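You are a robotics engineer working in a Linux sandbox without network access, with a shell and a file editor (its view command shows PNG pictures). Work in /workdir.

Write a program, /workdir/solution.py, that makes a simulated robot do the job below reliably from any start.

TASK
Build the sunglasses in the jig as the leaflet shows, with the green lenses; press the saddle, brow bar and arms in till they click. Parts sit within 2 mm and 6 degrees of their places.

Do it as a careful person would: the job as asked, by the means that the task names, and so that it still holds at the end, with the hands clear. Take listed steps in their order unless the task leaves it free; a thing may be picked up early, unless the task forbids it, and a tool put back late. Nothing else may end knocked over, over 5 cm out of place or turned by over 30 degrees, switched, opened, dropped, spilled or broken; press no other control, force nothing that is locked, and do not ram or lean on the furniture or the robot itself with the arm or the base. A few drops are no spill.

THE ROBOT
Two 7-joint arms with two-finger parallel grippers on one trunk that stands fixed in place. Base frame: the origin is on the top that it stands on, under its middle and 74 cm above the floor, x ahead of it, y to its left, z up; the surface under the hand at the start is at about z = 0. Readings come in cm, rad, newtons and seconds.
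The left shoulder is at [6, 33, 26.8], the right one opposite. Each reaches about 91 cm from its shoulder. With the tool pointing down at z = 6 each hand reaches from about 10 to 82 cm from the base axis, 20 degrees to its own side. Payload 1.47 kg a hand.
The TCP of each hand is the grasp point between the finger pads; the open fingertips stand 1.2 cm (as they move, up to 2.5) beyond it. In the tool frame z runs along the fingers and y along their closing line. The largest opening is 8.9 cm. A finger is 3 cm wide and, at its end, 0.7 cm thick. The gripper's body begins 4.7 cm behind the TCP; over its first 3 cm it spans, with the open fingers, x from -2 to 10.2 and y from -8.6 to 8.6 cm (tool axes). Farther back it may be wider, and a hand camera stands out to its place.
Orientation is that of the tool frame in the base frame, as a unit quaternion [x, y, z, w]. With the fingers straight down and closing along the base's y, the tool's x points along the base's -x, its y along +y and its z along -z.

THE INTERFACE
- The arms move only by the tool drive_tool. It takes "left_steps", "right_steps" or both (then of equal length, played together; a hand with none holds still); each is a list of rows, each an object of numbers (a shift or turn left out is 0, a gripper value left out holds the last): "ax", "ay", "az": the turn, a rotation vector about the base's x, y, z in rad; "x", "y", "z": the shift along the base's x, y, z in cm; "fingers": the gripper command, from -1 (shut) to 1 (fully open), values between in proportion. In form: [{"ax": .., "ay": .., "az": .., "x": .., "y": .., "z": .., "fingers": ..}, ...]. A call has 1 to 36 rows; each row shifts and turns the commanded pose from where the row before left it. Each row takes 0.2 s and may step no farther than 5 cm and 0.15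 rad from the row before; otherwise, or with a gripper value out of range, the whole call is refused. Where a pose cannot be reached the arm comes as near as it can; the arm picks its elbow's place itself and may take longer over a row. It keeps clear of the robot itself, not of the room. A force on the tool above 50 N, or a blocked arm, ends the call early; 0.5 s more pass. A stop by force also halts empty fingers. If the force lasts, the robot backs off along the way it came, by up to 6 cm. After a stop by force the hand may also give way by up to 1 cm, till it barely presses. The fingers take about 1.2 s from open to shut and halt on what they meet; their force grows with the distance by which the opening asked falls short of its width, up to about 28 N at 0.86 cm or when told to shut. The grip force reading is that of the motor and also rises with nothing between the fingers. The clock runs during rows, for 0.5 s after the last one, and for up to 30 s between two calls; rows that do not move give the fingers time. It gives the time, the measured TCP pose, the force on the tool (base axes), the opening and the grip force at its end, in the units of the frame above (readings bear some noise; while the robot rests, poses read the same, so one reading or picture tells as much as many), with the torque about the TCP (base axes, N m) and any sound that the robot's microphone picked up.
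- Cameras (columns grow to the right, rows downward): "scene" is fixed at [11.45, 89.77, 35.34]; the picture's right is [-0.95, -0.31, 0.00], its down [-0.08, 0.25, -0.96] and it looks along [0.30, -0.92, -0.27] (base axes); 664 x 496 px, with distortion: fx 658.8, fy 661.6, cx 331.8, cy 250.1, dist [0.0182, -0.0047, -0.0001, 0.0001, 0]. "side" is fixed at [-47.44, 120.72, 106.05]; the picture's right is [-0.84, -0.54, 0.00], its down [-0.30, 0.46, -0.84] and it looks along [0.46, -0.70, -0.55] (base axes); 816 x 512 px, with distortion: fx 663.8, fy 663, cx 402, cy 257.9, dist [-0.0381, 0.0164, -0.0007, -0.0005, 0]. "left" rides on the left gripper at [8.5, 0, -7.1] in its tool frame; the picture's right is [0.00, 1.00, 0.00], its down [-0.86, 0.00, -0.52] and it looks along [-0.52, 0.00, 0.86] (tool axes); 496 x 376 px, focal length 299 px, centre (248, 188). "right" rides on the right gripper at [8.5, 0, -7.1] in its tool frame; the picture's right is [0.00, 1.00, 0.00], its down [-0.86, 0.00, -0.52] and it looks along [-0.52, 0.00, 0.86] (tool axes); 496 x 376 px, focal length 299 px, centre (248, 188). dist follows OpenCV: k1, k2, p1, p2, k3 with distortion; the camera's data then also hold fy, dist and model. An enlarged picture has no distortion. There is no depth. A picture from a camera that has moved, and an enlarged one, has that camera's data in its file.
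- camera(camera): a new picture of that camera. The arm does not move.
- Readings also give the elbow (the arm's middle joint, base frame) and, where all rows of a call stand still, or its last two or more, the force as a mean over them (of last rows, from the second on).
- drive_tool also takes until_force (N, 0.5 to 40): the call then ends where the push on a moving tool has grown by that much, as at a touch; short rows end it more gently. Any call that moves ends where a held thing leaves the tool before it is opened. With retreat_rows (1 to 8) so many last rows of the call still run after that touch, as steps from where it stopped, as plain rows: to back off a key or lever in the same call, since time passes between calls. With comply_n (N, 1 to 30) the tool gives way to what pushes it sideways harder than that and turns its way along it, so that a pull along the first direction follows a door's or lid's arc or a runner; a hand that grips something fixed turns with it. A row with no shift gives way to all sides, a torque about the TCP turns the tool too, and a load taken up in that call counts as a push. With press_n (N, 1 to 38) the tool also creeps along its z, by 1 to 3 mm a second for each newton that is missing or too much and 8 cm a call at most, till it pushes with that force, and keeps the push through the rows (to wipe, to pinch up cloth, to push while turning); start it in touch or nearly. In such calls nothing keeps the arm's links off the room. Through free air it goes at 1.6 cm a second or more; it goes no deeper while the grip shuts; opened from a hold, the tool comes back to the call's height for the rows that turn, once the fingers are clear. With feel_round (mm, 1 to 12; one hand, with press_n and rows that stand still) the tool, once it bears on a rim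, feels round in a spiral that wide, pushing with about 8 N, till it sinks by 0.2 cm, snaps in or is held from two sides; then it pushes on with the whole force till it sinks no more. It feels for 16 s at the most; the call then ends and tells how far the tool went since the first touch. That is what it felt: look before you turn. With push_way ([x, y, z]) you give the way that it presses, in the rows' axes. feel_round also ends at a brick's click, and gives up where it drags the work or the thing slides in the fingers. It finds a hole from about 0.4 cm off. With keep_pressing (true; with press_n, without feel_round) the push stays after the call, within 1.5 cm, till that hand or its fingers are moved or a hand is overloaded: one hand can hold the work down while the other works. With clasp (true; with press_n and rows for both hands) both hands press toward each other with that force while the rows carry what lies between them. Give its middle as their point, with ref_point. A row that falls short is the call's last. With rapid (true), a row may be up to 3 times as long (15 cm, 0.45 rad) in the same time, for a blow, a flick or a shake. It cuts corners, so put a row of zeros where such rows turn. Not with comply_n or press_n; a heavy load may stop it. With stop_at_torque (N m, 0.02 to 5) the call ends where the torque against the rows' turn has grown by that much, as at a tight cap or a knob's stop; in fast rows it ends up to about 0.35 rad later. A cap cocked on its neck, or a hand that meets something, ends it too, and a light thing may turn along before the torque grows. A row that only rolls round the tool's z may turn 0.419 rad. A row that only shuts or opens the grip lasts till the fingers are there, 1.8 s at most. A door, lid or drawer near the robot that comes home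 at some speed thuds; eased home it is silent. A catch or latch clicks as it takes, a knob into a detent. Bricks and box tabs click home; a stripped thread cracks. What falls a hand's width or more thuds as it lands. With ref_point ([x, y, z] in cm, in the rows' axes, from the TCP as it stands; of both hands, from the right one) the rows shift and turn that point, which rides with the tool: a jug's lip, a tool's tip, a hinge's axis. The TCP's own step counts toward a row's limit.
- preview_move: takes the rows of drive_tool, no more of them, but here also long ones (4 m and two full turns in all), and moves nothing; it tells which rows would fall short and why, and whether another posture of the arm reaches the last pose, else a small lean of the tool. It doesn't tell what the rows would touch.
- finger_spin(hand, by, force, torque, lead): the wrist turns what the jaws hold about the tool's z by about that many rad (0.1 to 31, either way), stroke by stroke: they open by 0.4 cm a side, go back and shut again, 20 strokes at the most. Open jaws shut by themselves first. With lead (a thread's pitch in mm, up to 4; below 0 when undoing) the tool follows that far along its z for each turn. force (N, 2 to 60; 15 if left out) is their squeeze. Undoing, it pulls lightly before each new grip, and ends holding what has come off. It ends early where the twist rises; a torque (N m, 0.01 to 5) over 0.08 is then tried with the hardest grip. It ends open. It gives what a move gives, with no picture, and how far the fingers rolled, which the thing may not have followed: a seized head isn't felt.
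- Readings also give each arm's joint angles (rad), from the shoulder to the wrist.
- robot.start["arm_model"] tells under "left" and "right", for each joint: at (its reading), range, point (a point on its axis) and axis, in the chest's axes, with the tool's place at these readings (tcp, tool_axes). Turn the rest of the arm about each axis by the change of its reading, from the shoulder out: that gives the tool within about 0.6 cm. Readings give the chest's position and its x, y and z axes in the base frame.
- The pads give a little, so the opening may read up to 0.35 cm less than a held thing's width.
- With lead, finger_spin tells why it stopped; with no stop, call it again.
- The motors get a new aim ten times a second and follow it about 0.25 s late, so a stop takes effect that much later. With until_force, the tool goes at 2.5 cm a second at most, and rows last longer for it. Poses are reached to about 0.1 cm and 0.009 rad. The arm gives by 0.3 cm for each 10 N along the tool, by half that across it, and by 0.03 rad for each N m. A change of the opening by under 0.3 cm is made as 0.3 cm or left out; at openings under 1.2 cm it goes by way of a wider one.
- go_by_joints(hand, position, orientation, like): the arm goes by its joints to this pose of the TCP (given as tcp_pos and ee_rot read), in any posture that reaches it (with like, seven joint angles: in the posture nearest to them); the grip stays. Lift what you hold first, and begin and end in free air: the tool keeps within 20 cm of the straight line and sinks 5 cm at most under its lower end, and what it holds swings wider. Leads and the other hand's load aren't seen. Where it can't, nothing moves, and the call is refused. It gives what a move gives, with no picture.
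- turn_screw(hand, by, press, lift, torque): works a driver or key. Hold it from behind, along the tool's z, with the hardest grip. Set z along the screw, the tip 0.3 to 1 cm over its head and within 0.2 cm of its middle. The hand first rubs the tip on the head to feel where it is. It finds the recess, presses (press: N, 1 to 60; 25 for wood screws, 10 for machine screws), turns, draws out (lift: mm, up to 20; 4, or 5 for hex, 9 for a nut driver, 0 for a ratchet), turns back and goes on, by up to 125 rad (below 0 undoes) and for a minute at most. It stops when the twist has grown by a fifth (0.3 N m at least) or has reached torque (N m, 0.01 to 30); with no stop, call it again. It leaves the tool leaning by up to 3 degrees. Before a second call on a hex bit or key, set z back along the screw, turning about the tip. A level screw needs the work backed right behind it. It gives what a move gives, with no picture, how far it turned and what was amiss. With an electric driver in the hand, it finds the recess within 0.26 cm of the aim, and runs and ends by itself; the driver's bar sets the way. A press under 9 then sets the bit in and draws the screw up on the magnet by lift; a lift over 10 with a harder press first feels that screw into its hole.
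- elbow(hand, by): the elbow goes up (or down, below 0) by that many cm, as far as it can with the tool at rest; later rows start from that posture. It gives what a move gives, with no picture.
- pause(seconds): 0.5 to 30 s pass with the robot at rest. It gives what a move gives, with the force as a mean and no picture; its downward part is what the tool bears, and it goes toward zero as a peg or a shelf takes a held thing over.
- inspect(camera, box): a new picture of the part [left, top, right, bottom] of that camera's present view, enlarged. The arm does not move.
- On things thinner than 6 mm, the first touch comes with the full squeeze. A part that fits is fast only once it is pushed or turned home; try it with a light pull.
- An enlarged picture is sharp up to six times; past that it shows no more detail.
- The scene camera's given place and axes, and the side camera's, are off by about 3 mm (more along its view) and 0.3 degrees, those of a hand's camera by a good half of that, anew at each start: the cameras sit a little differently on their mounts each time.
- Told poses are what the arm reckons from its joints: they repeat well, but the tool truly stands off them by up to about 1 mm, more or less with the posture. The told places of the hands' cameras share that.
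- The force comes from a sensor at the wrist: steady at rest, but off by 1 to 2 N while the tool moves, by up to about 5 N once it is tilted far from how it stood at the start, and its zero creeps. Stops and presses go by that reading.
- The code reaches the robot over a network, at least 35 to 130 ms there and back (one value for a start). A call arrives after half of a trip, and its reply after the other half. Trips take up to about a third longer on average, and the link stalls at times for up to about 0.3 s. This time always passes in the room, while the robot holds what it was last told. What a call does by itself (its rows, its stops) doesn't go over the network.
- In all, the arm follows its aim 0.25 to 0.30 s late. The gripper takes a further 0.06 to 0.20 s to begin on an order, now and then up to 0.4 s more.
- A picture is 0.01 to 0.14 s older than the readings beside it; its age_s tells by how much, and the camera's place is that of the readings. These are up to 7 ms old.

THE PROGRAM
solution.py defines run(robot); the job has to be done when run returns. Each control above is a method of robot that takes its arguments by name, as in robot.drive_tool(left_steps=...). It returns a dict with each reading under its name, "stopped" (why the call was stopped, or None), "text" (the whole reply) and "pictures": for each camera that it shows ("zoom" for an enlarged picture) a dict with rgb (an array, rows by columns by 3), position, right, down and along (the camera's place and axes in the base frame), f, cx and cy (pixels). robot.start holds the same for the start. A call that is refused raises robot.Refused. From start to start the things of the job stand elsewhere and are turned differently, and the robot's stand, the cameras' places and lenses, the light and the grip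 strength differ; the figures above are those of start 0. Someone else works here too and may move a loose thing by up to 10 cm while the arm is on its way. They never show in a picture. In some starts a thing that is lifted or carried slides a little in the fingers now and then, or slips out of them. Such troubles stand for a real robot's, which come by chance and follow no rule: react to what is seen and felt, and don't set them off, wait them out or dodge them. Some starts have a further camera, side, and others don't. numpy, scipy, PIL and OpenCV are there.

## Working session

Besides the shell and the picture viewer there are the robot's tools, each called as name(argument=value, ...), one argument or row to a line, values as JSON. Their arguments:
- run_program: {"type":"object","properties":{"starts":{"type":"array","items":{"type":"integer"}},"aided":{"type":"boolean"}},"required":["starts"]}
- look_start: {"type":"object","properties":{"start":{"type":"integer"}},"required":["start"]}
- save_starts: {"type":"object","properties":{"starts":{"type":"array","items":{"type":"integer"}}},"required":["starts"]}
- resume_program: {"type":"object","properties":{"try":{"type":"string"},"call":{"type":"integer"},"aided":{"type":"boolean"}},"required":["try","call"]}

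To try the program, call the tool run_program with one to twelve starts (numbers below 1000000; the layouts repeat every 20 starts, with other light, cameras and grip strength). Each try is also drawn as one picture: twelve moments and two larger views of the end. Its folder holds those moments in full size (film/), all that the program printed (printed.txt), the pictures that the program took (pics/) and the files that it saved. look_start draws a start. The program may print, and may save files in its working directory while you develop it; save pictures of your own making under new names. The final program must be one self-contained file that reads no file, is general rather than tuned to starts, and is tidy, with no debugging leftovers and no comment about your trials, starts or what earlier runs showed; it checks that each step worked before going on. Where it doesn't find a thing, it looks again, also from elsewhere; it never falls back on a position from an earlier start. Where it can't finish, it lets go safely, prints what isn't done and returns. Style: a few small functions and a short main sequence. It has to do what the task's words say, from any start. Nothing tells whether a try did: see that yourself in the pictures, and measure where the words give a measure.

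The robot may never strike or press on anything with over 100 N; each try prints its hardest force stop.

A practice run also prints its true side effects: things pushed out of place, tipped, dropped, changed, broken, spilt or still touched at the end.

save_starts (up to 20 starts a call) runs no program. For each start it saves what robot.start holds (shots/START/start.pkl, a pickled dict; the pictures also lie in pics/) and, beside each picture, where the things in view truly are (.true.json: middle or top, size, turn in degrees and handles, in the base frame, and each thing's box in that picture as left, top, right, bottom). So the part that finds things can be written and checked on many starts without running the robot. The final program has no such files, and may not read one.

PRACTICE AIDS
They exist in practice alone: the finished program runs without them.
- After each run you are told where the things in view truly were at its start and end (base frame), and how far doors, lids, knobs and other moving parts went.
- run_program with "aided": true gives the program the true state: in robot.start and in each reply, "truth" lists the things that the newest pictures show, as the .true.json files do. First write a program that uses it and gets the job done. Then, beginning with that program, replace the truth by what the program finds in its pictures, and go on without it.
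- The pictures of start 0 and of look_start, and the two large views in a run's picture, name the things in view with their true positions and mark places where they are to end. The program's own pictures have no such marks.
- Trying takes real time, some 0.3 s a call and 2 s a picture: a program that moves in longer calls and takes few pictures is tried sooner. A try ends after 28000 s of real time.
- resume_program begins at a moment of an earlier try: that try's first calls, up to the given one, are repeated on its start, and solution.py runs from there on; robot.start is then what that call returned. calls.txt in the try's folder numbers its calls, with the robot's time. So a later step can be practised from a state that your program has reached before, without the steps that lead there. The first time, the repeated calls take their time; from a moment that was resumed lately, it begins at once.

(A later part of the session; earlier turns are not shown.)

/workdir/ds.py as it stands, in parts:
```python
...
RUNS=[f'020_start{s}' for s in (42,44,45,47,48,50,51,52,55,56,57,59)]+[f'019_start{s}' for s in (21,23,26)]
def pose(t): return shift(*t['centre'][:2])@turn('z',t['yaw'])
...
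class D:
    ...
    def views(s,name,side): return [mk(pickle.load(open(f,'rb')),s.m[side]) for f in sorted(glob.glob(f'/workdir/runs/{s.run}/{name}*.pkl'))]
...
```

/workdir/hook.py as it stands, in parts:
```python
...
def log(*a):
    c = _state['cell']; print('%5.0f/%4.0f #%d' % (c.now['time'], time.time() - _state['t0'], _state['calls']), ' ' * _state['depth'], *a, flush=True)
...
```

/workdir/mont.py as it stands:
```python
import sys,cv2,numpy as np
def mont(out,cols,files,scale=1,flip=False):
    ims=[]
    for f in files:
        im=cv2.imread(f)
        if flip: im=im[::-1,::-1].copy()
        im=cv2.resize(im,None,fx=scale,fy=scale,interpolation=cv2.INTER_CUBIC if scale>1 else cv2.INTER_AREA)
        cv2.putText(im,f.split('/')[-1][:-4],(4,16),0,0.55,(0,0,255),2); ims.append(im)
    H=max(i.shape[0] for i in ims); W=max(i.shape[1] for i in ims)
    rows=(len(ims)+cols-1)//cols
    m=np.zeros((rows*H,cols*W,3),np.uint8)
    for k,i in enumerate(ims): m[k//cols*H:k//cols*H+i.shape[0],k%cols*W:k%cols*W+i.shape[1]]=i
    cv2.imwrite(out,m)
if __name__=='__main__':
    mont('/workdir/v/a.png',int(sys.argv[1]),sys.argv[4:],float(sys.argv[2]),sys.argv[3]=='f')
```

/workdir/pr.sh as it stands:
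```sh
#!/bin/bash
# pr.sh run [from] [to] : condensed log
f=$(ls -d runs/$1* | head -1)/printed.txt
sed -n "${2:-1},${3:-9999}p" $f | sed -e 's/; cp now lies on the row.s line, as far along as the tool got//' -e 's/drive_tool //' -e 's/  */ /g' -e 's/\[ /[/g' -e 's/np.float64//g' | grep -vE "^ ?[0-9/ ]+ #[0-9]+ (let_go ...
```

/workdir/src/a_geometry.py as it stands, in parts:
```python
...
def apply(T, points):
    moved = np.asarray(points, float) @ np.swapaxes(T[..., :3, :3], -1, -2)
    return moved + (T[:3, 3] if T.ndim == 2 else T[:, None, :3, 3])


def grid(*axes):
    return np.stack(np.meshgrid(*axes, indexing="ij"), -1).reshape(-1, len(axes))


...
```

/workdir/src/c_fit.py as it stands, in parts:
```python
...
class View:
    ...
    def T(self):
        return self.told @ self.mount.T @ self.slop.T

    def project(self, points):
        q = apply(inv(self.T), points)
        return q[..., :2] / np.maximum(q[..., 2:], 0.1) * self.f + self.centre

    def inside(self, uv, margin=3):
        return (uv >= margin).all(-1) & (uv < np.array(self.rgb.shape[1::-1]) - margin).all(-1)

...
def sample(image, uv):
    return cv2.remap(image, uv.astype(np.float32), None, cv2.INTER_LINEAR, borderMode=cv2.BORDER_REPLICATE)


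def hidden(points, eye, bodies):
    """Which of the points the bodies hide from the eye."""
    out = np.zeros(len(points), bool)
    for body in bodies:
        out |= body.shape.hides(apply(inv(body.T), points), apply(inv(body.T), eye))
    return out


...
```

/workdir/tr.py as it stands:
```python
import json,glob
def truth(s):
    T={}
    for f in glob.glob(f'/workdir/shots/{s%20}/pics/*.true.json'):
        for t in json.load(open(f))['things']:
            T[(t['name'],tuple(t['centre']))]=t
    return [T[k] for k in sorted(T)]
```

run_program(
  starts=[121,124,135,136],
)

```text
start 121: the program ran to its end; ended at 598 s after 404 calls; force stops 0; side effects: none; picture: runs/039_start121/film.png
truly, at the start (base frame, cm): frame front middle [31.7, 36.1, 3.1], turned -54.0 degrees; green lens middle [24.4, -18.5, 3.4], turned -97.0 degrees; green lens middle [35.9, -19.8, 3.4], turned -97.0 degrees; nose saddle middle [43.5, 34.8, 1.5], turned -19.0 degrees; brow bar middle [37.7, 26.4, 2.9], turned -100.0 degrees; temple arm middle [31.8, -29.6, 3.2], turned -97.0 degrees; temple arm middle [31.1, -35.7, 3.2], turned -97.0 degrees; left sunglasses parts board middle [37.2, 26.5, 2.1], turned -100.0 degrees; sunglasses leaflet middle [63.0, 11.0, 13.3], turned -89.0 degrees; yellow lens middle [30.1, -19.1, 3.4], turned -97.0 degrees; yellow lens middle [41.6, -20.5, 3.4], turned -97.0 degrees; frame jig middle [35.9, 0.5, 2.9], turned -90.0 degrees; right sunglasses parts board middle [32.2, -27.6, 2.1], turned -97.0 degrees
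truly, at the end (base frame, cm): frame front middle [30.5, 0.5, 3.7], turned -90.0 degrees; green lens middle [30.0, 3.9, 4.1], turned 90.0 degrees; green lens middle [30.0, -3.0, 4.1], turned -90.0 degrees; nose saddle middle [30.2, 0.5, 4.2], turned -87.0 degrees; brow bar middle [29.9, 0.5, 5.9], turned -90.0 degrees; temple arm middle [31.7, -29.7, 3.2], turned -96.0 degrees; temple arm middle [37.2, -6.4, 5.2], turned -90.0 degrees; yellow lens middle [30.0, -19.3, 3.4], turned -96.0 degrees; yellow lens middle [41.5, -20.5, 3.4], turned -96.0 degrees; right sunglasses parts board middle [32.1, -27.7, 2.1], turned -96.0 degrees; left sunglasses parts board middle [37.2, 26.5, 2.1], turned -100.0 degrees
500/ 425 #338  ===== temple arm state 338
  500/ 425 #338  locate temple arm
  505/ 428 #342   seen d043_arm [0.81] (array([ 31.75, -29.57,   3.1 ]), 'low 1.69', array([-0.01, -0.07, -0.05, -0.51,  0.01,  0.08]))
  505/ 428 #342  plan_pick temple arm
  505/ 429 #342    right grasp 7 w0.44 open 1.84 tilt 30
  510/ 432 #346  coverage 0.96 d044_ready
  513/ 432 #347  close_on temple arm
  517/ 435 #350  !!!!! TROUBLE the fingers missed the temple arm
Trouble: the fingers missed the temple arm
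  517/ 435 #350  survey 
  524/ 439 #355   jig [ 35.89   0.68 -89.7 ] L [ 37.13  26.58 -99.87] R [ 32.05 -27.53 -96.15] leaf [54. 11.  2.] -59.0 82.0
  524/ 439 #355  ===== temple arm state 355
  524/ 439 #355  locate temple arm
  530/ 443 #359   seen d045_arm [0.74] (array([ 31.73, -29.62,   3.1 ]), 'low 1.72', array([-0.  , -0.09, -0.04, -0.75, -0.33,  0.41]))
  530/ 443 #359  plan_pick temple arm
  530/ 444 #359    right grasp 7 w0.44 open 1.84 tilt 30
  535/ 447 #363  coverage 0.91 d046_ready
  537/ 448 #364  close_on temple arm
  542/ 450 #367  !!!!! TROUBLE the fingers missed the temple arm
Trouble: the fingers missed the temple arm
  542/ 450 #367  survey 
  549/ 455 #372   jig [ 35.93   0.66 -89.74] L [ 37.13  26.57 -99.84] R [ 32.09 -27.58 -96.13] leaf [54. 11.  2.] -59.0 81.0
  549/ 455 #372  ===== temple arm state 372
  549/ 455 #372  locate temple arm
  555/ 459 #376   seen d047_arm [0.71] (array([ 31.72, -29.65,   3.12]), 'low 1.77', array([-0.06, -0.01, -0.01, -0.36, -0.24,  0.22]))
  555/ 459 #376  plan_pick temple arm
  555/ 459 #376    right grasp 7 w0.44 open 1.84 tilt 29
  560/ 462 #380  coverage 0.91 d048_ready
  562/ 463 #381  close_on temple arm
  566/ 465 #384  !!!!! TROUBLE the fingers missed the temple arm
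Trouble: the fingers missed the temple arm
  566/ 465 #384  survey 
  573/ 470 #389   jig [ 35.91   0.69 -89.63] L [ 37.13  26.6  -99.81] R [ 32.08 -27.56 -96.06] leaf [54. 11.  2.] -59.0 78.0
  573/ 470 #389  ===== temple arm state 389
  573/ 470 #389  locate temple arm
  579/ 474 #393   seen d049_arm [0.75] (array([ 31.72, -29.66,   3.13]), 'low 1.75', array([ 0.02,  0.  ,  0.03,  0.44,  0.22, -0.26]))
  579/ 474 #393  plan_pick temple arm
  579/ 474 #393    right grasp 7 w0.44 open 1.84 tilt 30
  585/ 477 #397  coverage 0.92 d050_ready
  587/ 478 #398  close_on temple arm
  591/ 481 #401  !!!!! TROUBLE the fingers missed the temple arm
Trouble: the fingers missed the temple arm
Not done: temple arm
  598/ 484 #404  END [1, 1, 1, 1, 1, 1, 0]

start 124: the program ran to its end; ended at 376 s after 263 calls; force stops 0; side effects: none; picture: runs/039_start124/film.png
truly, at the start (base frame, cm): frame front middle [26.5, 28.4, 3.1], turned -93.0 degrees; green lens middle [18.8, -22.6, 3.4], turned -90.0 degrees; green lens middle [30.4, -22.6, 3.4], turned -90.0 degrees; nose saddle middle [38.0, 29.8, 1.5], turned 9.0 degrees; brow bar middle [33.9, 27.9, 2.9], turned -93.0 degrees; temple arm middle [27.6, -32.8, 3.2], turned -90.0 degrees; temple arm middle [27.6, -39.0, 3.2], turned -90.0 degrees; left sunglasses parts board middle [33.4, 28.0, 2.1], turned -93.0 degrees; yellow lens middle [36.2, -22.6, 3.4], turned -90.0 degrees; yellow lens middle [24.6, -22.6, 3.4], turned -90.0 degrees; sunglasses leaflet middle [56.7, -9.3, 13.3], turned -89.0 degrees; frame jig middle [30.9, -4.5, 2.9], turned -90.0 degrees; right sunglasses parts board middle [27.7, -30.8, 2.1], turned -90.0 degrees
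truly, at the end (base frame, cm): frame front middle [25.4, -4.5, 3.7], turned -90.0 degrees; green lens middle [24.9, -1.0, 4.1], turned 90.0 degrees; green lens middle [24.9, -7.9, 4.1], turned -90.0 degrees; nose saddle middle [25.2, -4.5, 4.2], turned -88.0 degrees; brow bar middle [33.9, 27.9, 2.9], turned -93.0 degrees; temple arm middle [27.5, -32.8, 3.2], turned -90.0 degrees; temple arm middle [27.5, -39.0, 3.2], turned -90.0 degrees; yellow lens middle [24.6, -22.6, 3.4], turned -90.0 degrees; yellow lens middle [36.2, -22.6, 3.4], turned -90.0 degrees; left sunglasses parts board middle [33.4, 28.0, 2.1], turned -93.0 degrees; right sunglasses parts board middle [27.6, -30.8, 2.1], turned -90.0 degrees; frame jig middle [30.9, -4.5, 2.9], turned -90.0 degrees; sunglasses leaflet middle [56.7, -9.3, 13.3], turned -89.0 degrees
ig [-0.   -0.02  0.02  0.17] 0.71/4 0.75/46 | 0.65/40 0.60/49
  302/ 285 #213  ===== brow bar state 213
  302/ 285 #213  locate brow bar
  308/ 290 #217   seen d027_bar [0.37, 0.02] (array([33.74, 27.97,  2.86]), 'low 1.73', array([-0.05, -0.03,  0.  , -3.27, -1.84,  1.7 ]))
  308/ 290 #217  plan_pick brow bar
  308/ 290 #217    left grasp 1 w0.70 open 2.10 tilt 4
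  314/ 294 #221  coverage 0.15 d028_ready
  314/ 294 #221  !!!!! TROUBLE the brow bar is no longer where it was seen
Trouble: the brow bar is no longer where it was seen
  314/ 294 #221  survey 
  319/ 299 #226   jig [ 30.75  -4.42 -89.86] L [ 33.24  27.93 -93.21] R [ 27.45 -30.72 -89.63] leaf [ 47. -10.   2.] -64.0 69.0
  319/ 299 #226  ===== brow bar state 226
  319/ 299 #226  locate brow bar
  326/ 304 #230   seen d029_bar [0.46, 0.06] (array([33.8 , 27.95,  2.9 ]), 'low 1.98', array([ 0.01,  0.08,  0.04,  2.07,  1.81, -1.6 ]))
  326/ 304 #230  plan_pick brow bar
  326/ 305 #230    left grasp 1 w0.70 open 2.10 tilt 1
  333/ 309 #234  coverage 0.14 d030_ready
  333/ 309 #234  !!!!! TROUBLE the brow bar is no longer where it was seen
Trouble: the brow bar is no longer where it was seen
  333/ 309 #234  survey 
  339/ 313 #239   jig [ 30.76  -4.42 -89.85] L [ 33.23  27.96 -93.2 ] R [ 27.45 -30.73 -89.63] leaf [ 47. -10.   2.] -64.0 69.0
  339/ 313 #239  ===== brow bar state 239
  339/ 313 #239  locate brow bar
  346/ 318 #243   seen d031_bar [0.5] (array([33.82, 27.96,  2.89]), 'low 1.97', array([ 0.02,  0.04, -0.01,  0.33, -0.05,  0.02]))
  346/ 318 #243  plan_pick brow bar
  346/ 318 #243    left grasp 1 w0.70 open 2.10 tilt 1
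  352/ 322 #247  coverage 0.15 d032_ready
  352/ 322 #247  !!!!! TROUBLE the brow bar is no longer where it was seen
Trouble: the brow bar is no longer where it was seen
  352/ 322 #247  survey 
  357/ 326 #252   jig [ 30.75  -4.42 -89.9 ] L [ 33.24  27.93 -93.17] R [ 27.45 -30.72 -89.61] leaf [ 47. -10.   2.] -64.0 69.0
  357/ 326 #252  ===== brow bar state 252
  357/ 326 #252  locate brow bar
  364/ 332 #256   seen d033_bar [0.48, 0.07] (array([33.81, 27.97,  2.89]), 'low 1.98', array([-0.03, -0.02,  0.  ,  0.09,  0.02, -0.04]))
  364/ 332 #256  plan_pick brow bar
  364/ 332 #256    left grasp 1 w0.70 open 2.10 tilt 1
  371/ 336 #260  coverage 0.18 d034_ready
  371/ 336 #260  !!!!! TROUBLE the brow bar is no longer where it was seen
Trouble: the brow bar is no longer where it was seen
Not done: brow bar, temple arm, temple arm
  376/ 338 #263  END [1, 1, 1, 1, 0, 0, 0]

start 135: the program ran to its end; ended at 362 s after 216 calls; force stops 0; side effects: none; picture: runs/039_start135/film.png
truly, at the start (base frame, cm): frame front middle [30.3, 37.8, 3.1], turned -96.0 degrees; green lens middle [28.1, -15.5, 3.4], turned -86.0 degrees; green lens middle [39.6, -14.7, 3.4], turned -86.0 degrees; nose saddle middle [32.4, 19.6, 0.6], turned 54.0 degrees; brow bar middle [36.0, 34.4, 2.9], turned -93.0 degrees; temple arm middle [37.4, -25.1, 3.2], turned -86.0 degrees; temple arm middle [37.8, -31.2, 3.2], turned -86.0 degrees; yellow lens middle [33.8, -15.1, 3.4], turned -86.0 degrees; yellow lens middle [45.4, -14.3, 3.4], turned -86.0 degrees; left sunglasses parts board middle [35.5, 34.5, 2.1], turned -93.0 degrees; right sunglasses parts board middle [37.4, -23.1, 2.1], turned -86.0 degrees; frame jig middle [35.9, 5.5, 2.9], turned -90.0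 degrees; sunglasses leaflet middle [62.9, 5.5, 13.3], turned -90.0 degrees
truly, at the end (base frame, cm): frame front middle [30.5, 5.5, 3.7], turned -90.0 degrees; green lens middle [30.0, 8.9, 4.1], turned 90.0 degrees; green lens middle [30.0, 2.1, 4.1], turned -90.0 degrees; nose saddle middle [25.6, -0.1, 0.6], turned -91.0 degrees; brow bar middle [36.0, 34.4, 2.9], turned -93.0 degrees; temple arm middle [37.3, -25.1, 3.2], turned -86.0 degrees; temple arm middle [37.7, -31.2, 3.2], turned -86.0 degrees; yellow lens middle [33.8, -15.1, 3.4], turned -86.0 degrees; yellow lens middle [45.3, -14.3, 3.4], turned -86.0 degrees; left sunglasses parts board middle [35.5, 34.5, 2.1], turned -93.0 degrees; right sunglasses parts board middle [37.3, -23.1, 2.1], turned -86.0 degrees; frame jig middle [35.9, 5.5, 2.9], turned -90.0 degrees
 261/ 226 #171   hand_over nose saddle
  261/ 226 #171    plan_hand_over nose saddle
  261/ 226 #171      ('grasp 7 w1.02', array([35.02,  5.98, 15.2 ]), array([-0.  , -0.76, -0.65]), array([-0.  ,  0.76, -0.65]))
  275/ 237 #176    meas d024_saddle [0.78] moved [ 0.02  0.01  0.06 -0.2   0.02 -0.08] vs seat [  2.58   5.21  11.05 -31.59  30.97 -86.18] jig [ 0.02  0.04  0.   -0.1 ] 0.79/3 0.72/24 | 0.45/29
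  277/ 239 #179  !!!!! TROUBLE the seat of the nose saddle is not seen where it should be
Trouble: the seat of the nose saddle is not seen where it should be
  277/ 239 #179  survey 
  290/ 250 #184   jig [ 35.78   5.61 -89.87] L [ 35.3   34.55 -93.48] R [ 37.1  -22.94 -85.53] leaf [53.  5.  2.] -54.0 74.0
  290/ 250 #184  ===== nose saddle state 184
  290/ 250 #184  carry nose saddle
  290/ 250 #184   hand_over nose saddle
  290/ 250 #184    plan_hand_over nose saddle
  290/ 251 #184      ('grasp 7 w1.02', array([35.05,  6.03, 15.16]), array([-0.  , -0.77, -0.64]), array([-0.  ,  0.77, -0.64]))
  304/ 262 #189    meas d025_saddle [0.76] moved [0.01 0.05 0.01 0.1  0.13 0.01] vs seat [  2.6    5.24  11.09 -31.22  30.66 -86.32] jig [ 0.01  0.04 -0.02 -0.11] 0.66/18 | 0.46/21
  306/ 264 #192  !!!!! TROUBLE the seat of the nose saddle is not seen where it should be
Trouble: the seat of the nose saddle is not seen where it should be
  306/ 264 #192  survey 
  320/ 276 #198   jig [ 35.79   5.6  -89.93] L [ 35.31  34.54 -93.48] R [ 37.11 -22.95 -85.53] leaf [53.  5.  2.] -54.0 74.0
  320/ 276 #198  ===== nose saddle state 198
  320/ 276 #198  carry nose saddle
  320/ 276 #198   hand_over nose saddle
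  320/ 276 #198    plan_hand_over nose saddle
  320/ 276 #198      ('grasp 7 w1.02', array([35.05,  6.08, 15.18]), array([-0.  , -0.76, -0.64]), array([-0.  ,  0.76, -0.64]))
  334/ 288 #203    meas d026_saddle [0.77] moved [ 0.   -0.02 -0.04 -0.23  0.06 -0.01] vs seat [  2.52   5.27  11.05 -31.76  30.95 -86.5 ] jig [ 0.01  0.04 -0.01 -0.1 ] 0.71/20 | 0.46/24
  336/ 291 #206  !!!!! TROUBLE the seat of the nose saddle is not seen where it should be
Trouble: the seat of the nose saddle is not seen where it should be
Not done: nose saddle, brow bar, temple arm, temple arm
  336/ 291 #206  put_down nose saddle
  349/ 304 #211   >> drive_tool {'until_force': 3} stopped in row 18 (left hand): FORCE; cp now lies on the row's line, as far along as the tool got [24.02 -0.05  2.52] [-0.1  0.4  1. ]
  353/ 304 #211   let_go nose saddle
  362/ 308 #216  END [1, 1, 1, 0, 0, 0, 0]

start 136: the program ran to its end; ended at 391 s after 259 calls; force stops 0; side effects: none; picture: runs/039_start136/film.png
truly, at the start (base frame, cm): frame front middle [22.3, 30.9, 3.1], turned 96.0 degrees; green lens middle [17.5, -19.4, 3.4], turned -84.0 degrees; green lens middle [29.0, -18.2, 3.4], turned -84.0 degrees; nose saddle middle [26.9, 14.7, 0.9], turned 18.0 degrees; brow bar middle [28.2, 28.8, 2.9], turned -89.0 degrees; temple arm middle [27.2, -28.6, 3.2], turned -84.0 degrees; temple arm middle [27.8, -34.8, 3.2], turned -84.0 degrees; sunglasses leaflet middle [52.9, 0.5, 13.3], turned -90.0 degrees; yellow lens middle [34.8, -17.6, 3.4], turned -84.0 degrees; left sunglasses parts board middle [27.7, 28.8, 2.1], turned -89.0 degrees; yellow lens middle [23.3, -18.8, 3.4], turned -84.0 degrees; frame jig middle [25.9, 0.5, 2.9], turned -90.0 degrees; right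 sunglasses parts board middle [27.1, -26.6, 2.1], turned -84.0 degrees
truly, at the end (base frame, cm): frame front middle [20.5, 0.5, 3.7], turned -90.0 degrees; green lens middle [20.0, -2.9, 4.1], turned -90.0 degrees; green lens middle [19.9, 3.9, 4.1], turned 90.0 degrees; nose saddle middle [20.2, 0.5, 4.2], turned -87.0 degrees; brow bar middle [28.2, 28.8, 2.9], turned -89.0 degrees; temple arm middle [27.1, -28.6, 3.2], turned -84.0 degrees; temple arm middle [27.7, -34.8, 3.2], turned -84.0 degrees; yellow lens middle [23.2, -18.8, 3.4], turned -84.0 degrees; yellow lens middle [34.8, -17.6, 3.4], turned -84.0 degrees; left sunglasses parts board middle [27.7, 28.8, 2.1], turned -89.0 degrees; right sunglasses parts board middle [27.0, -26.6, 2.1], turned -84.0 degrees
.04  0.05  0.23  1.57] jig [-0.02  0.04 -0.06  0.1 ] 0.86/12 0.72/46 | 0.78/105 0.70/93
  315/ 278 #209  ===== brow bar state 209
  315/ 278 #209  locate brow bar
  320/ 281 #213   seen d029_bar [0.71] (array([28.19, 28.81,  2.85]), 'low 1.94', array([-0.01,  0.02, -0.  , -0.4 ,  0.  , -0.03]))
  320/ 281 #213  plan_pick brow bar
  320/ 282 #213    left grasp 1 w0.70 open 2.10 tilt 0
  326/ 286 #217  coverage 0.13 d030_ready
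  326/ 286 #217  !!!!! TROUBLE the brow bar is no longer where it was seen
Trouble: the brow bar is no longer where it was seen
  326/ 286 #217  survey 
  332/ 291 #222   jig [ 25.91   0.53 -89.87] L [ 27.66  28.78 -89.08] R [ 27.07 -26.64 -84.04] leaf [44.  0.  2.] -59.0 65.0
  332/ 291 #222  ===== brow bar state 222
  332/ 291 #222  locate brow bar
  339/ 295 #226   seen d031_bar [0.72] (array([28.18, 28.81,  2.88]), 'low 1.97', array([-0.01,  0.  ,  0.03,  0.17,  0.04,  0.06]))
  339/ 295 #226  plan_pick brow bar
  339/ 296 #226    left grasp 1 w0.70 open 2.10 tilt 0
  345/ 300 #230  coverage 0.13 d032_ready
  345/ 300 #230  !!!!! TROUBLE the brow bar is no longer where it was seen
Trouble: the brow bar is no longer where it was seen
  345/ 300 #230  survey 
  351/ 304 #235   jig [ 25.9    0.53 -89.9 ] L [ 27.66  28.8  -89.08] R [ 27.07 -26.65 -84.02] leaf [44.  0.  2.] -59.0 65.0
  351/ 304 #235  ===== brow bar state 235
  351/ 304 #235  locate brow bar
  358/ 308 #239   seen d033_bar [0.71] (array([28.17, 28.82,  2.87]), 'low 1.96', array([ 0.01, -0.01, -0.01, -0.14, -0.06,  0.02]))
  358/ 308 #239  plan_pick brow bar
  358/ 309 #239    left grasp 1 w0.70 open 2.10 tilt 0
  365/ 313 #243  coverage 0.11 d034_ready
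  365/ 313 #243  !!!!! TROUBLE the brow bar is no longer where it was seen
Trouble: the brow bar is no longer where it was seen
  365/ 313 #243  survey 
  371/ 317 #248   jig [ 25.91   0.5  -89.91] L [ 27.67  28.78 -89.09] R [ 27.08 -26.64 -84.05] leaf [44.  0.  2.] -59.0 65.0
  371/ 317 #248  ===== brow bar state 248
  371/ 317 #248  locate brow bar
  378/ 321 #252   seen d035_bar [0.72] (array([28.17, 28.82,  2.88]), 'low 1.97', array([-0.02, -0.02,  0.01,  0.06,  0.05,  0.01]))
  378/ 321 #252  plan_pick brow bar
  378/ 322 #252    left grasp 1 w0.70 open 2.10 tilt 0
  384/ 325 #256  coverage 0.11 d036_ready
  384/ 325 #256  !!!!! TROUBLE the brow bar is no longer where it was seen
Trouble: the brow bar is no longer where it was seen
Not done: brow bar, temple arm, temple arm
  390/ 328 #259  END [1, 1, 1, 1, 0, 0, 0]
```

```bash
cd /workdir && python mont.py 3 0.66 n runs/039_start121/d044_ready.jpg runs/039_start124/d028_ready.jpg runs/039_start136/d030_ready.jpg && cp v/a.png v/b.png && python mont.py 1 0.9 n runs/039_start124/d027_bar.jpg runs/039_start121/d043_arm.jpg && python -c "
import cv2,numpy as np
a=cv2.imread('/workdir/v/a.png');b=cv2.imread('/workdir/v/b.png');W=max(a.shape[1],b.shape[1])
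p=lambda x:np.pad(x,((0,0),(0,W-x.shape[1]),(0,0)))
cv2.imwrite('/workdir/v/a.png',np.vstack([p(b),p(a)]))"; W=190 ./pr.sh 039_start121 | grep -E "push|heard|width|meas d0(3|4)|feel" | head -50
```

```text
 82/ 59 #45 width 0.68
 105/ 98 #62 push 3 fz max 1.6 last -0.1 lat max 0.7 moved [0. 0.01 -0.22]
 132/ 120 #83 width 0.2
 179/ 163 #117 width 0.2
 229/ 208 #152 width 1.0
 270/ 244 #186 >> {} heard: snap [29.16 0.35 8.41] [1.4 -0.5 11.5]
 272/ 245 #187 push 8 fz max 11.5 last 2.7 lat max 2.0 moved [0.27 0.02 -0.57]
 305/ 266 #204 width 0.72
 322/ 286 #216 meas d030_bar [0.74] moved [0. 0.01 0.04 0.16 -0.03 0.24] vs seat [-0.03 0.03 1.3 0.33 -0.06 0.09] jig [-0.02 -0.02 -0. 0.07] 0.67/217 0.66/106 | 0.77/14 0.67/155
 332/ 301 #225 push 6 fz max 5.8 last 1.4 lat max 1.4 moved [-0.06 -0.03 -0.34]
 332/ 303 #227 meas d031_bar [0.66] moved [-0. 0.02 -0.14 0.09 -0.88 -0.29] vs seat [0.04 -0.05 0.19 -0.18 -0.42 -0.35] jig [0. -0.01 -0. -0. ] 0.69/193 0.67/106 | 0.45/38 0.57/201
 353/ 320 #243 >> {} heard: snap [29.12 0.44 9.03] [0.9 0.8 10.7]
 355/ 322 #244 push 8 fz max 10.9 last 3.7 lat max 2.0 moved [0.25 -0.05 -0.63]
 369/ 330 #251 meas d032_bar [0.73] moved [-0.06 0.02 -0.12 -0.57 0.51 0.05] vs seat [-0.01 -0.02 0.06 -0.56 0.02 -0.05] jig [0. 0.05 -0.03 0.03] 0.64/397 0.63/303 | 0.73/221 0.62/218
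 436/ 372 #295 width 0.44
 448/ 385 #303 meas d039_arm [0.75] moved [0.03 0.01 -0.05 0.11 0.13 0.23] vs seat [0.04 0. 6.88 -0.04 0.03 0.27] jig [0.06 -0.06 0.03 -0.22] 0.64/88 0.71/103 | 0.52/27 0.61/99
 452/ 390 #307 meas d040_arm [0.66] moved [-0.02 0.01 0.05 0.1 0.2 -0.28] vs seat [0.05 -0.06 1.41 -0.04 0.24 0.05] jig [0.04 -0.02 0. -0.05] 0.68/120 0.70/130 | 0.64/43 0.63/101
 461/ 398 #315 meas d041_arm [0.63] moved [-0.02 -0.01 0.03 0.18 0.11 -0. ] vs seat [-0. -0.01 0.17 0.15 0.39 -0.01] jig [0. -0.02 0.01 -0. ] 0.71/118 0.66/128 | 0.63/57 0.56/169
 485/ 416 #330 >> {} heard: snap [31.97 -7.43 9.08] [-1.4 2.6 13.1]
 487/ 417 #331 push 8 fz max 12.6 last 3.4 lat max 2.8 moved [0.01 -0.07 -0.5 ]
 500/ 425 #338 meas d042_arm [0.68] moved [-0.02 0.02 -0.13 0.3 -0.13 0.23] vs seat [-0.04 -0. 0.07 0.5 0.28 0.19] jig [-0.03 0.01 -0.02 0.22] 0.79/262 0.77/185 | 0.74/90 0.53/201
```

View /workdir/v/a.png

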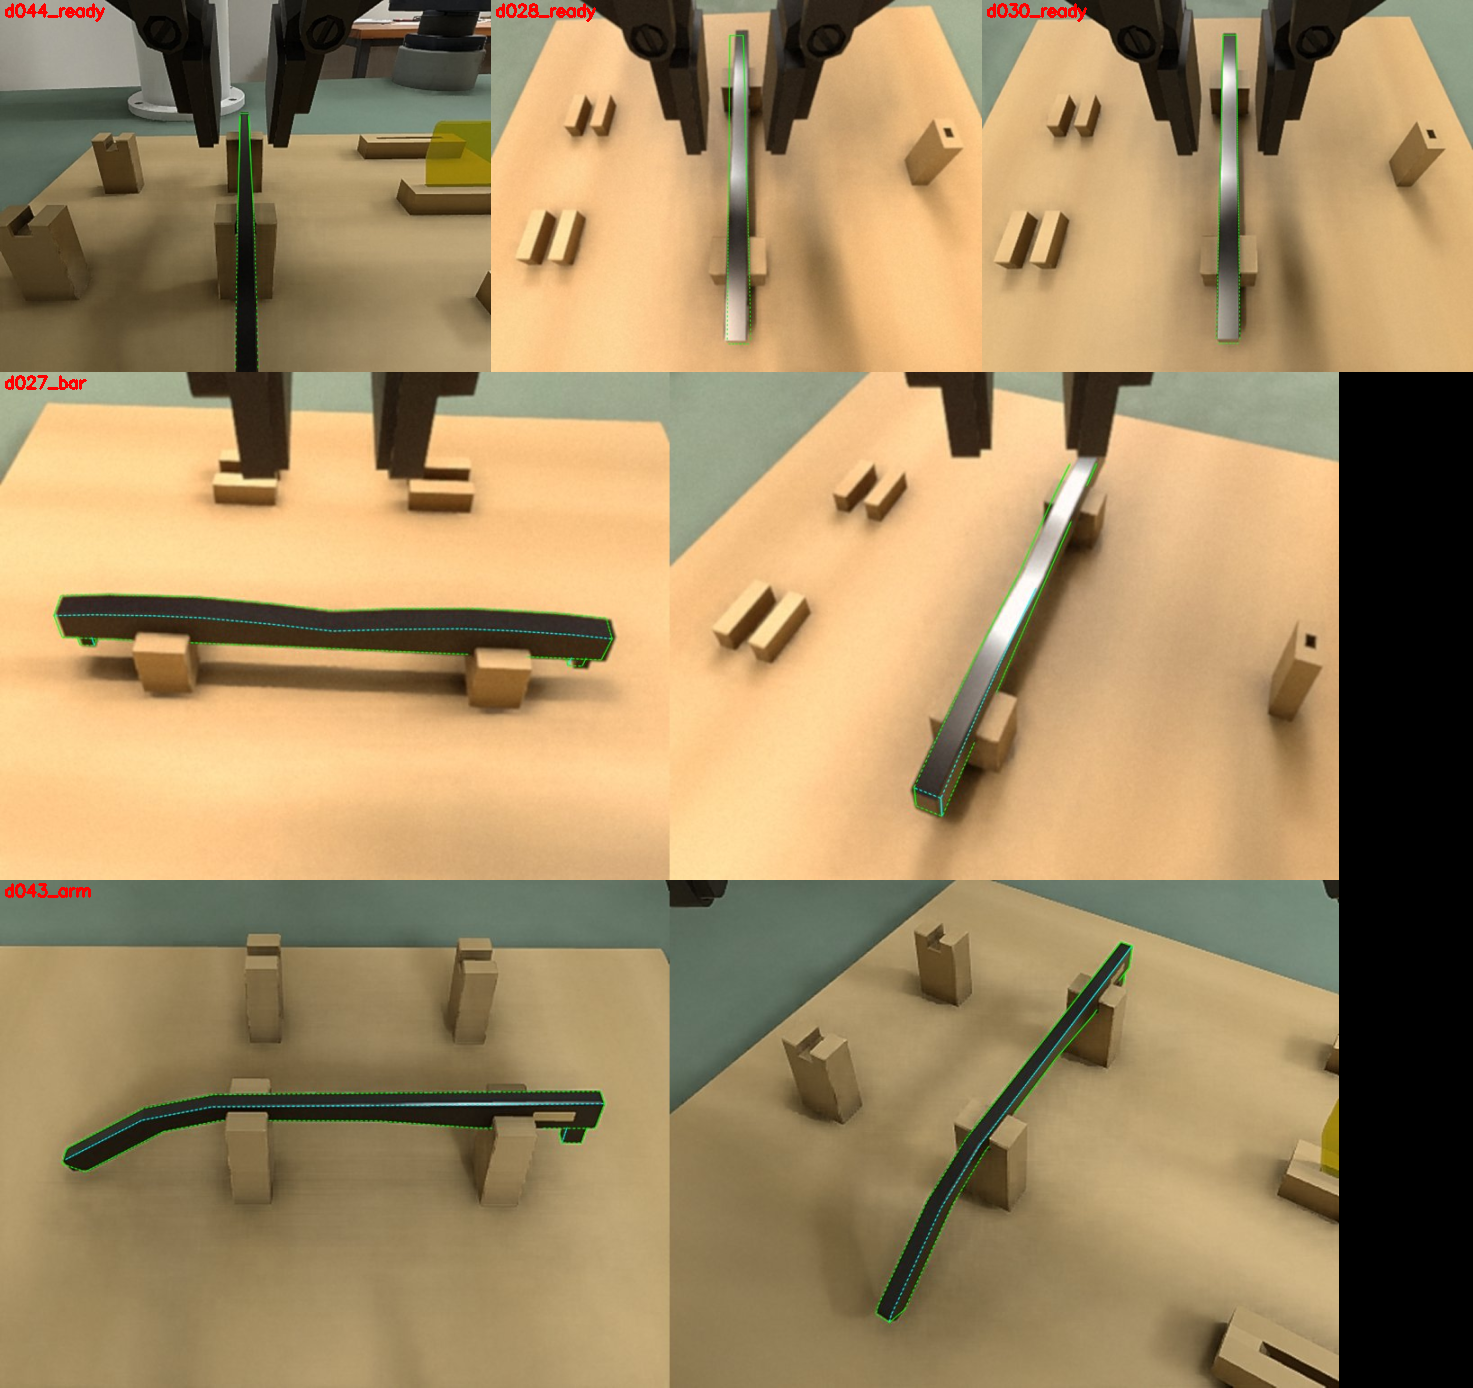

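```bash
cd /workdir && df -h . | tail -1; du -sh runs; cat > t_col.py <<'E'
from ds import *
import json
def chroma(v,pts,blockers):
    vis=v.inside(v.project(pts))&~hidden(pts,v.T[:3,3],(*blockers,*v.hands))
    if vis.sum()<10: return None
    r,g,b=np.log(sample(cv2.GaussianBlur(v.rgb.astype(np.float32),(0,0),1),v.project(pts[vis])[None])[0]+6).T
    return np.c_[r-g,2*g-r-b,r-b,g]
for r in RUNS:
    d=D(r); out=r[4:]
    L=pose(d.T['left sunglasses parts board']); R=pose(d.T['right sunglasses parts board'])
    for side in 'left','right':
        V=d.views('jig_'+side,side)
        for name,pts in (('jig',apply(d.jig.T,grid(np.arange(-9,9.1),np.arange(-3,5.),(1.31,)))),('mat',apply(d.jig.T,np.r_[grid(np.arange(-9,9.1),(-10,-11),(0.01,)),grid((-11,11),np.arange(-8,8.),(0.01,))])),('wood',apply(L if side=='left' else R,grid(np.arange(-12,12.1),np.arange(-12,12.1),(1.21,))))):
            c=[x for x in (chroma(v,pts,[d.jig]) for v in V) if x is not None]
            if c: c=np.concatenate(c); out+=' %s %s'%(name,' '.join('%5.2f'%x for x in np.median(c,0)[:4 if name=='jig' else 3]))
        out+=' |'
    print(out)
E
python t_col.py; ls runs/020_start42/*.pkl | xargs -n1 basename | tr '\n' ' '
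```

```text
/dev/vda        252G  2.6G   79G   4% /
1.1G	runs
start42 jig  0.01 -0.05 -0.03  4.96 mat -0.11  0.19 -0.02 wood  0.17  0.10  0.44 | jig  0.05 -0.04  0.06  5.04 mat -0.06  0.19  0.07 wood  0.22  0.13  0.58 |
start44 jig  0.07 -0.02  0.12  5.11 mat -0.05  0.22  0.12 | jig  0.04  0.00  0.08  5.07 mat -0.07  0.24  0.09 wood  0.21  0.18  0.61 |
start45 jig  0.03 -0.02  0.05  5.01 mat -0.08  0.21  0.05 wood  0.19  0.14  0.52 | jig -0.01 -0.00 -0.02  5.19 mat -0.12  0.23 -0.02 wood  0.16  0.16  0.48 |
start47 jig  0.09 -0.02  0.15  5.15 mat -0.03  0.22  0.16 wood  0.25  0.13  0.63 | jig  0.06 -0.01  0.12  5.07 mat -0.05  0.23  0.13 wood  0.23  0.17  0.64 |
start48 jig -0.00  0.03  0.02  4.93 mat -0.12  0.27  0.02 wood  0.17  0.18  0.52 | jig  0.03  0.02  0.09  5.00 mat -0.08  0.26  0.09 wood  0.21  0.20  0.62 |
start50 jig  0.05 -0.00  0.11  5.00 mat -0.06  0.24  0.11 wood  0.22  0.15  0.58 | jig  0.06  0.02  0.15  5.14 mat -0.05  0.26  0.15 wood  0.23  0.21  0.67 |
start51 jig  0.06 -0.02  0.10  5.08 mat -0.05  0.22  0.11 wood  0.23  0.13  0.58 | jig  0.07 -0.03  0.11  5.02 mat -0.04  0.21  0.12 wood  0.24  0.16  0.63 |
start52 jig  0.08 -0.02  0.14  5.11 mat -0.03  0.21  0.15 wood  0.25  0.13  0.63 | jig  0.04  0.00  0.08  5.03 mat -0.07  0.24  0.09 wood  0.21  0.18  0.60 |
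start55 jig  0.02  0.01  0.04  5.10 mat -0.10  0.24  0.04 wood  0.18  0.16  0.51 | jig  0.02  0.01  0.04  5.08 mat -0.09  0.24  0.05 wood  0.19  0.19  0.57 |
start56 jig  0.03 -0.05  0.01  5.17 mat -0.08  0.18  0.02 wood  0.11  0.17  0.40 | jig  0.03 -0.02  0.03  5.22 mat -0.08  0.20  0.03 wood  0.20  0.15  0.54 |
start57 jig  0.01  0.02  0.05  5.10 mat -0.10  0.26  0.05 wood  0.18  0.18  0.53 | jig  0.04  0.01  0.09  5.08 mat -0.07  0.24  0.10 wood  0.21  0.18  0.61 |
start59 jig  0.05 -0.02  0.08  5.09 mat -0.07  0.22  0.08 wood  0.21  0.13  0.53 | jig  0.03 -0.02  0.05  5.14 mat -0.07  0.21  0.06 wood  0.21  0.15  0.56 |
start21 jig -0.03  0.06  0.00  5.00 mat -0.14  0.30  0.01 wood  0.14  0.22  0.49 | jig  0.04  0.04  0.13  5.07 mat -0.07  0.27  0.13 wood  0.21  0.21  0.65 |
start23 jig  0.04 -0.04  0.05  5.16 mat -0.07  0.20  0.06 wood  0.20  0.15  0.52 | jig  0.02 -0.01  0.03  5.10 mat -0.09  0.21  0.04 wood  0.19  0.16  0.52 |
start26 jig  0.09 -0.03  0.15  4.88 mat -0.03  0.21  0.16 wood  0.26  0.12  0.65 | jig  0.05 -0.03  0.07  4.88 mat -0.06  0.21  0.08 wood  0.22  0.15  0.60 |
board_left0.pkl board_left1.pkl board_right0.pkl board_right1.pkl front0.pkl front1.pkl info.pkl jig_left0.pkl jig_left1.pkl jig_left2.pkl jig_right0.pkl jig_right1.pkl jig_right2.pkl lens0_0.pkl lens1_0.pkl saddle0.pkl saddle1.pkl survey_left.pkl survey_right.pkl 
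```

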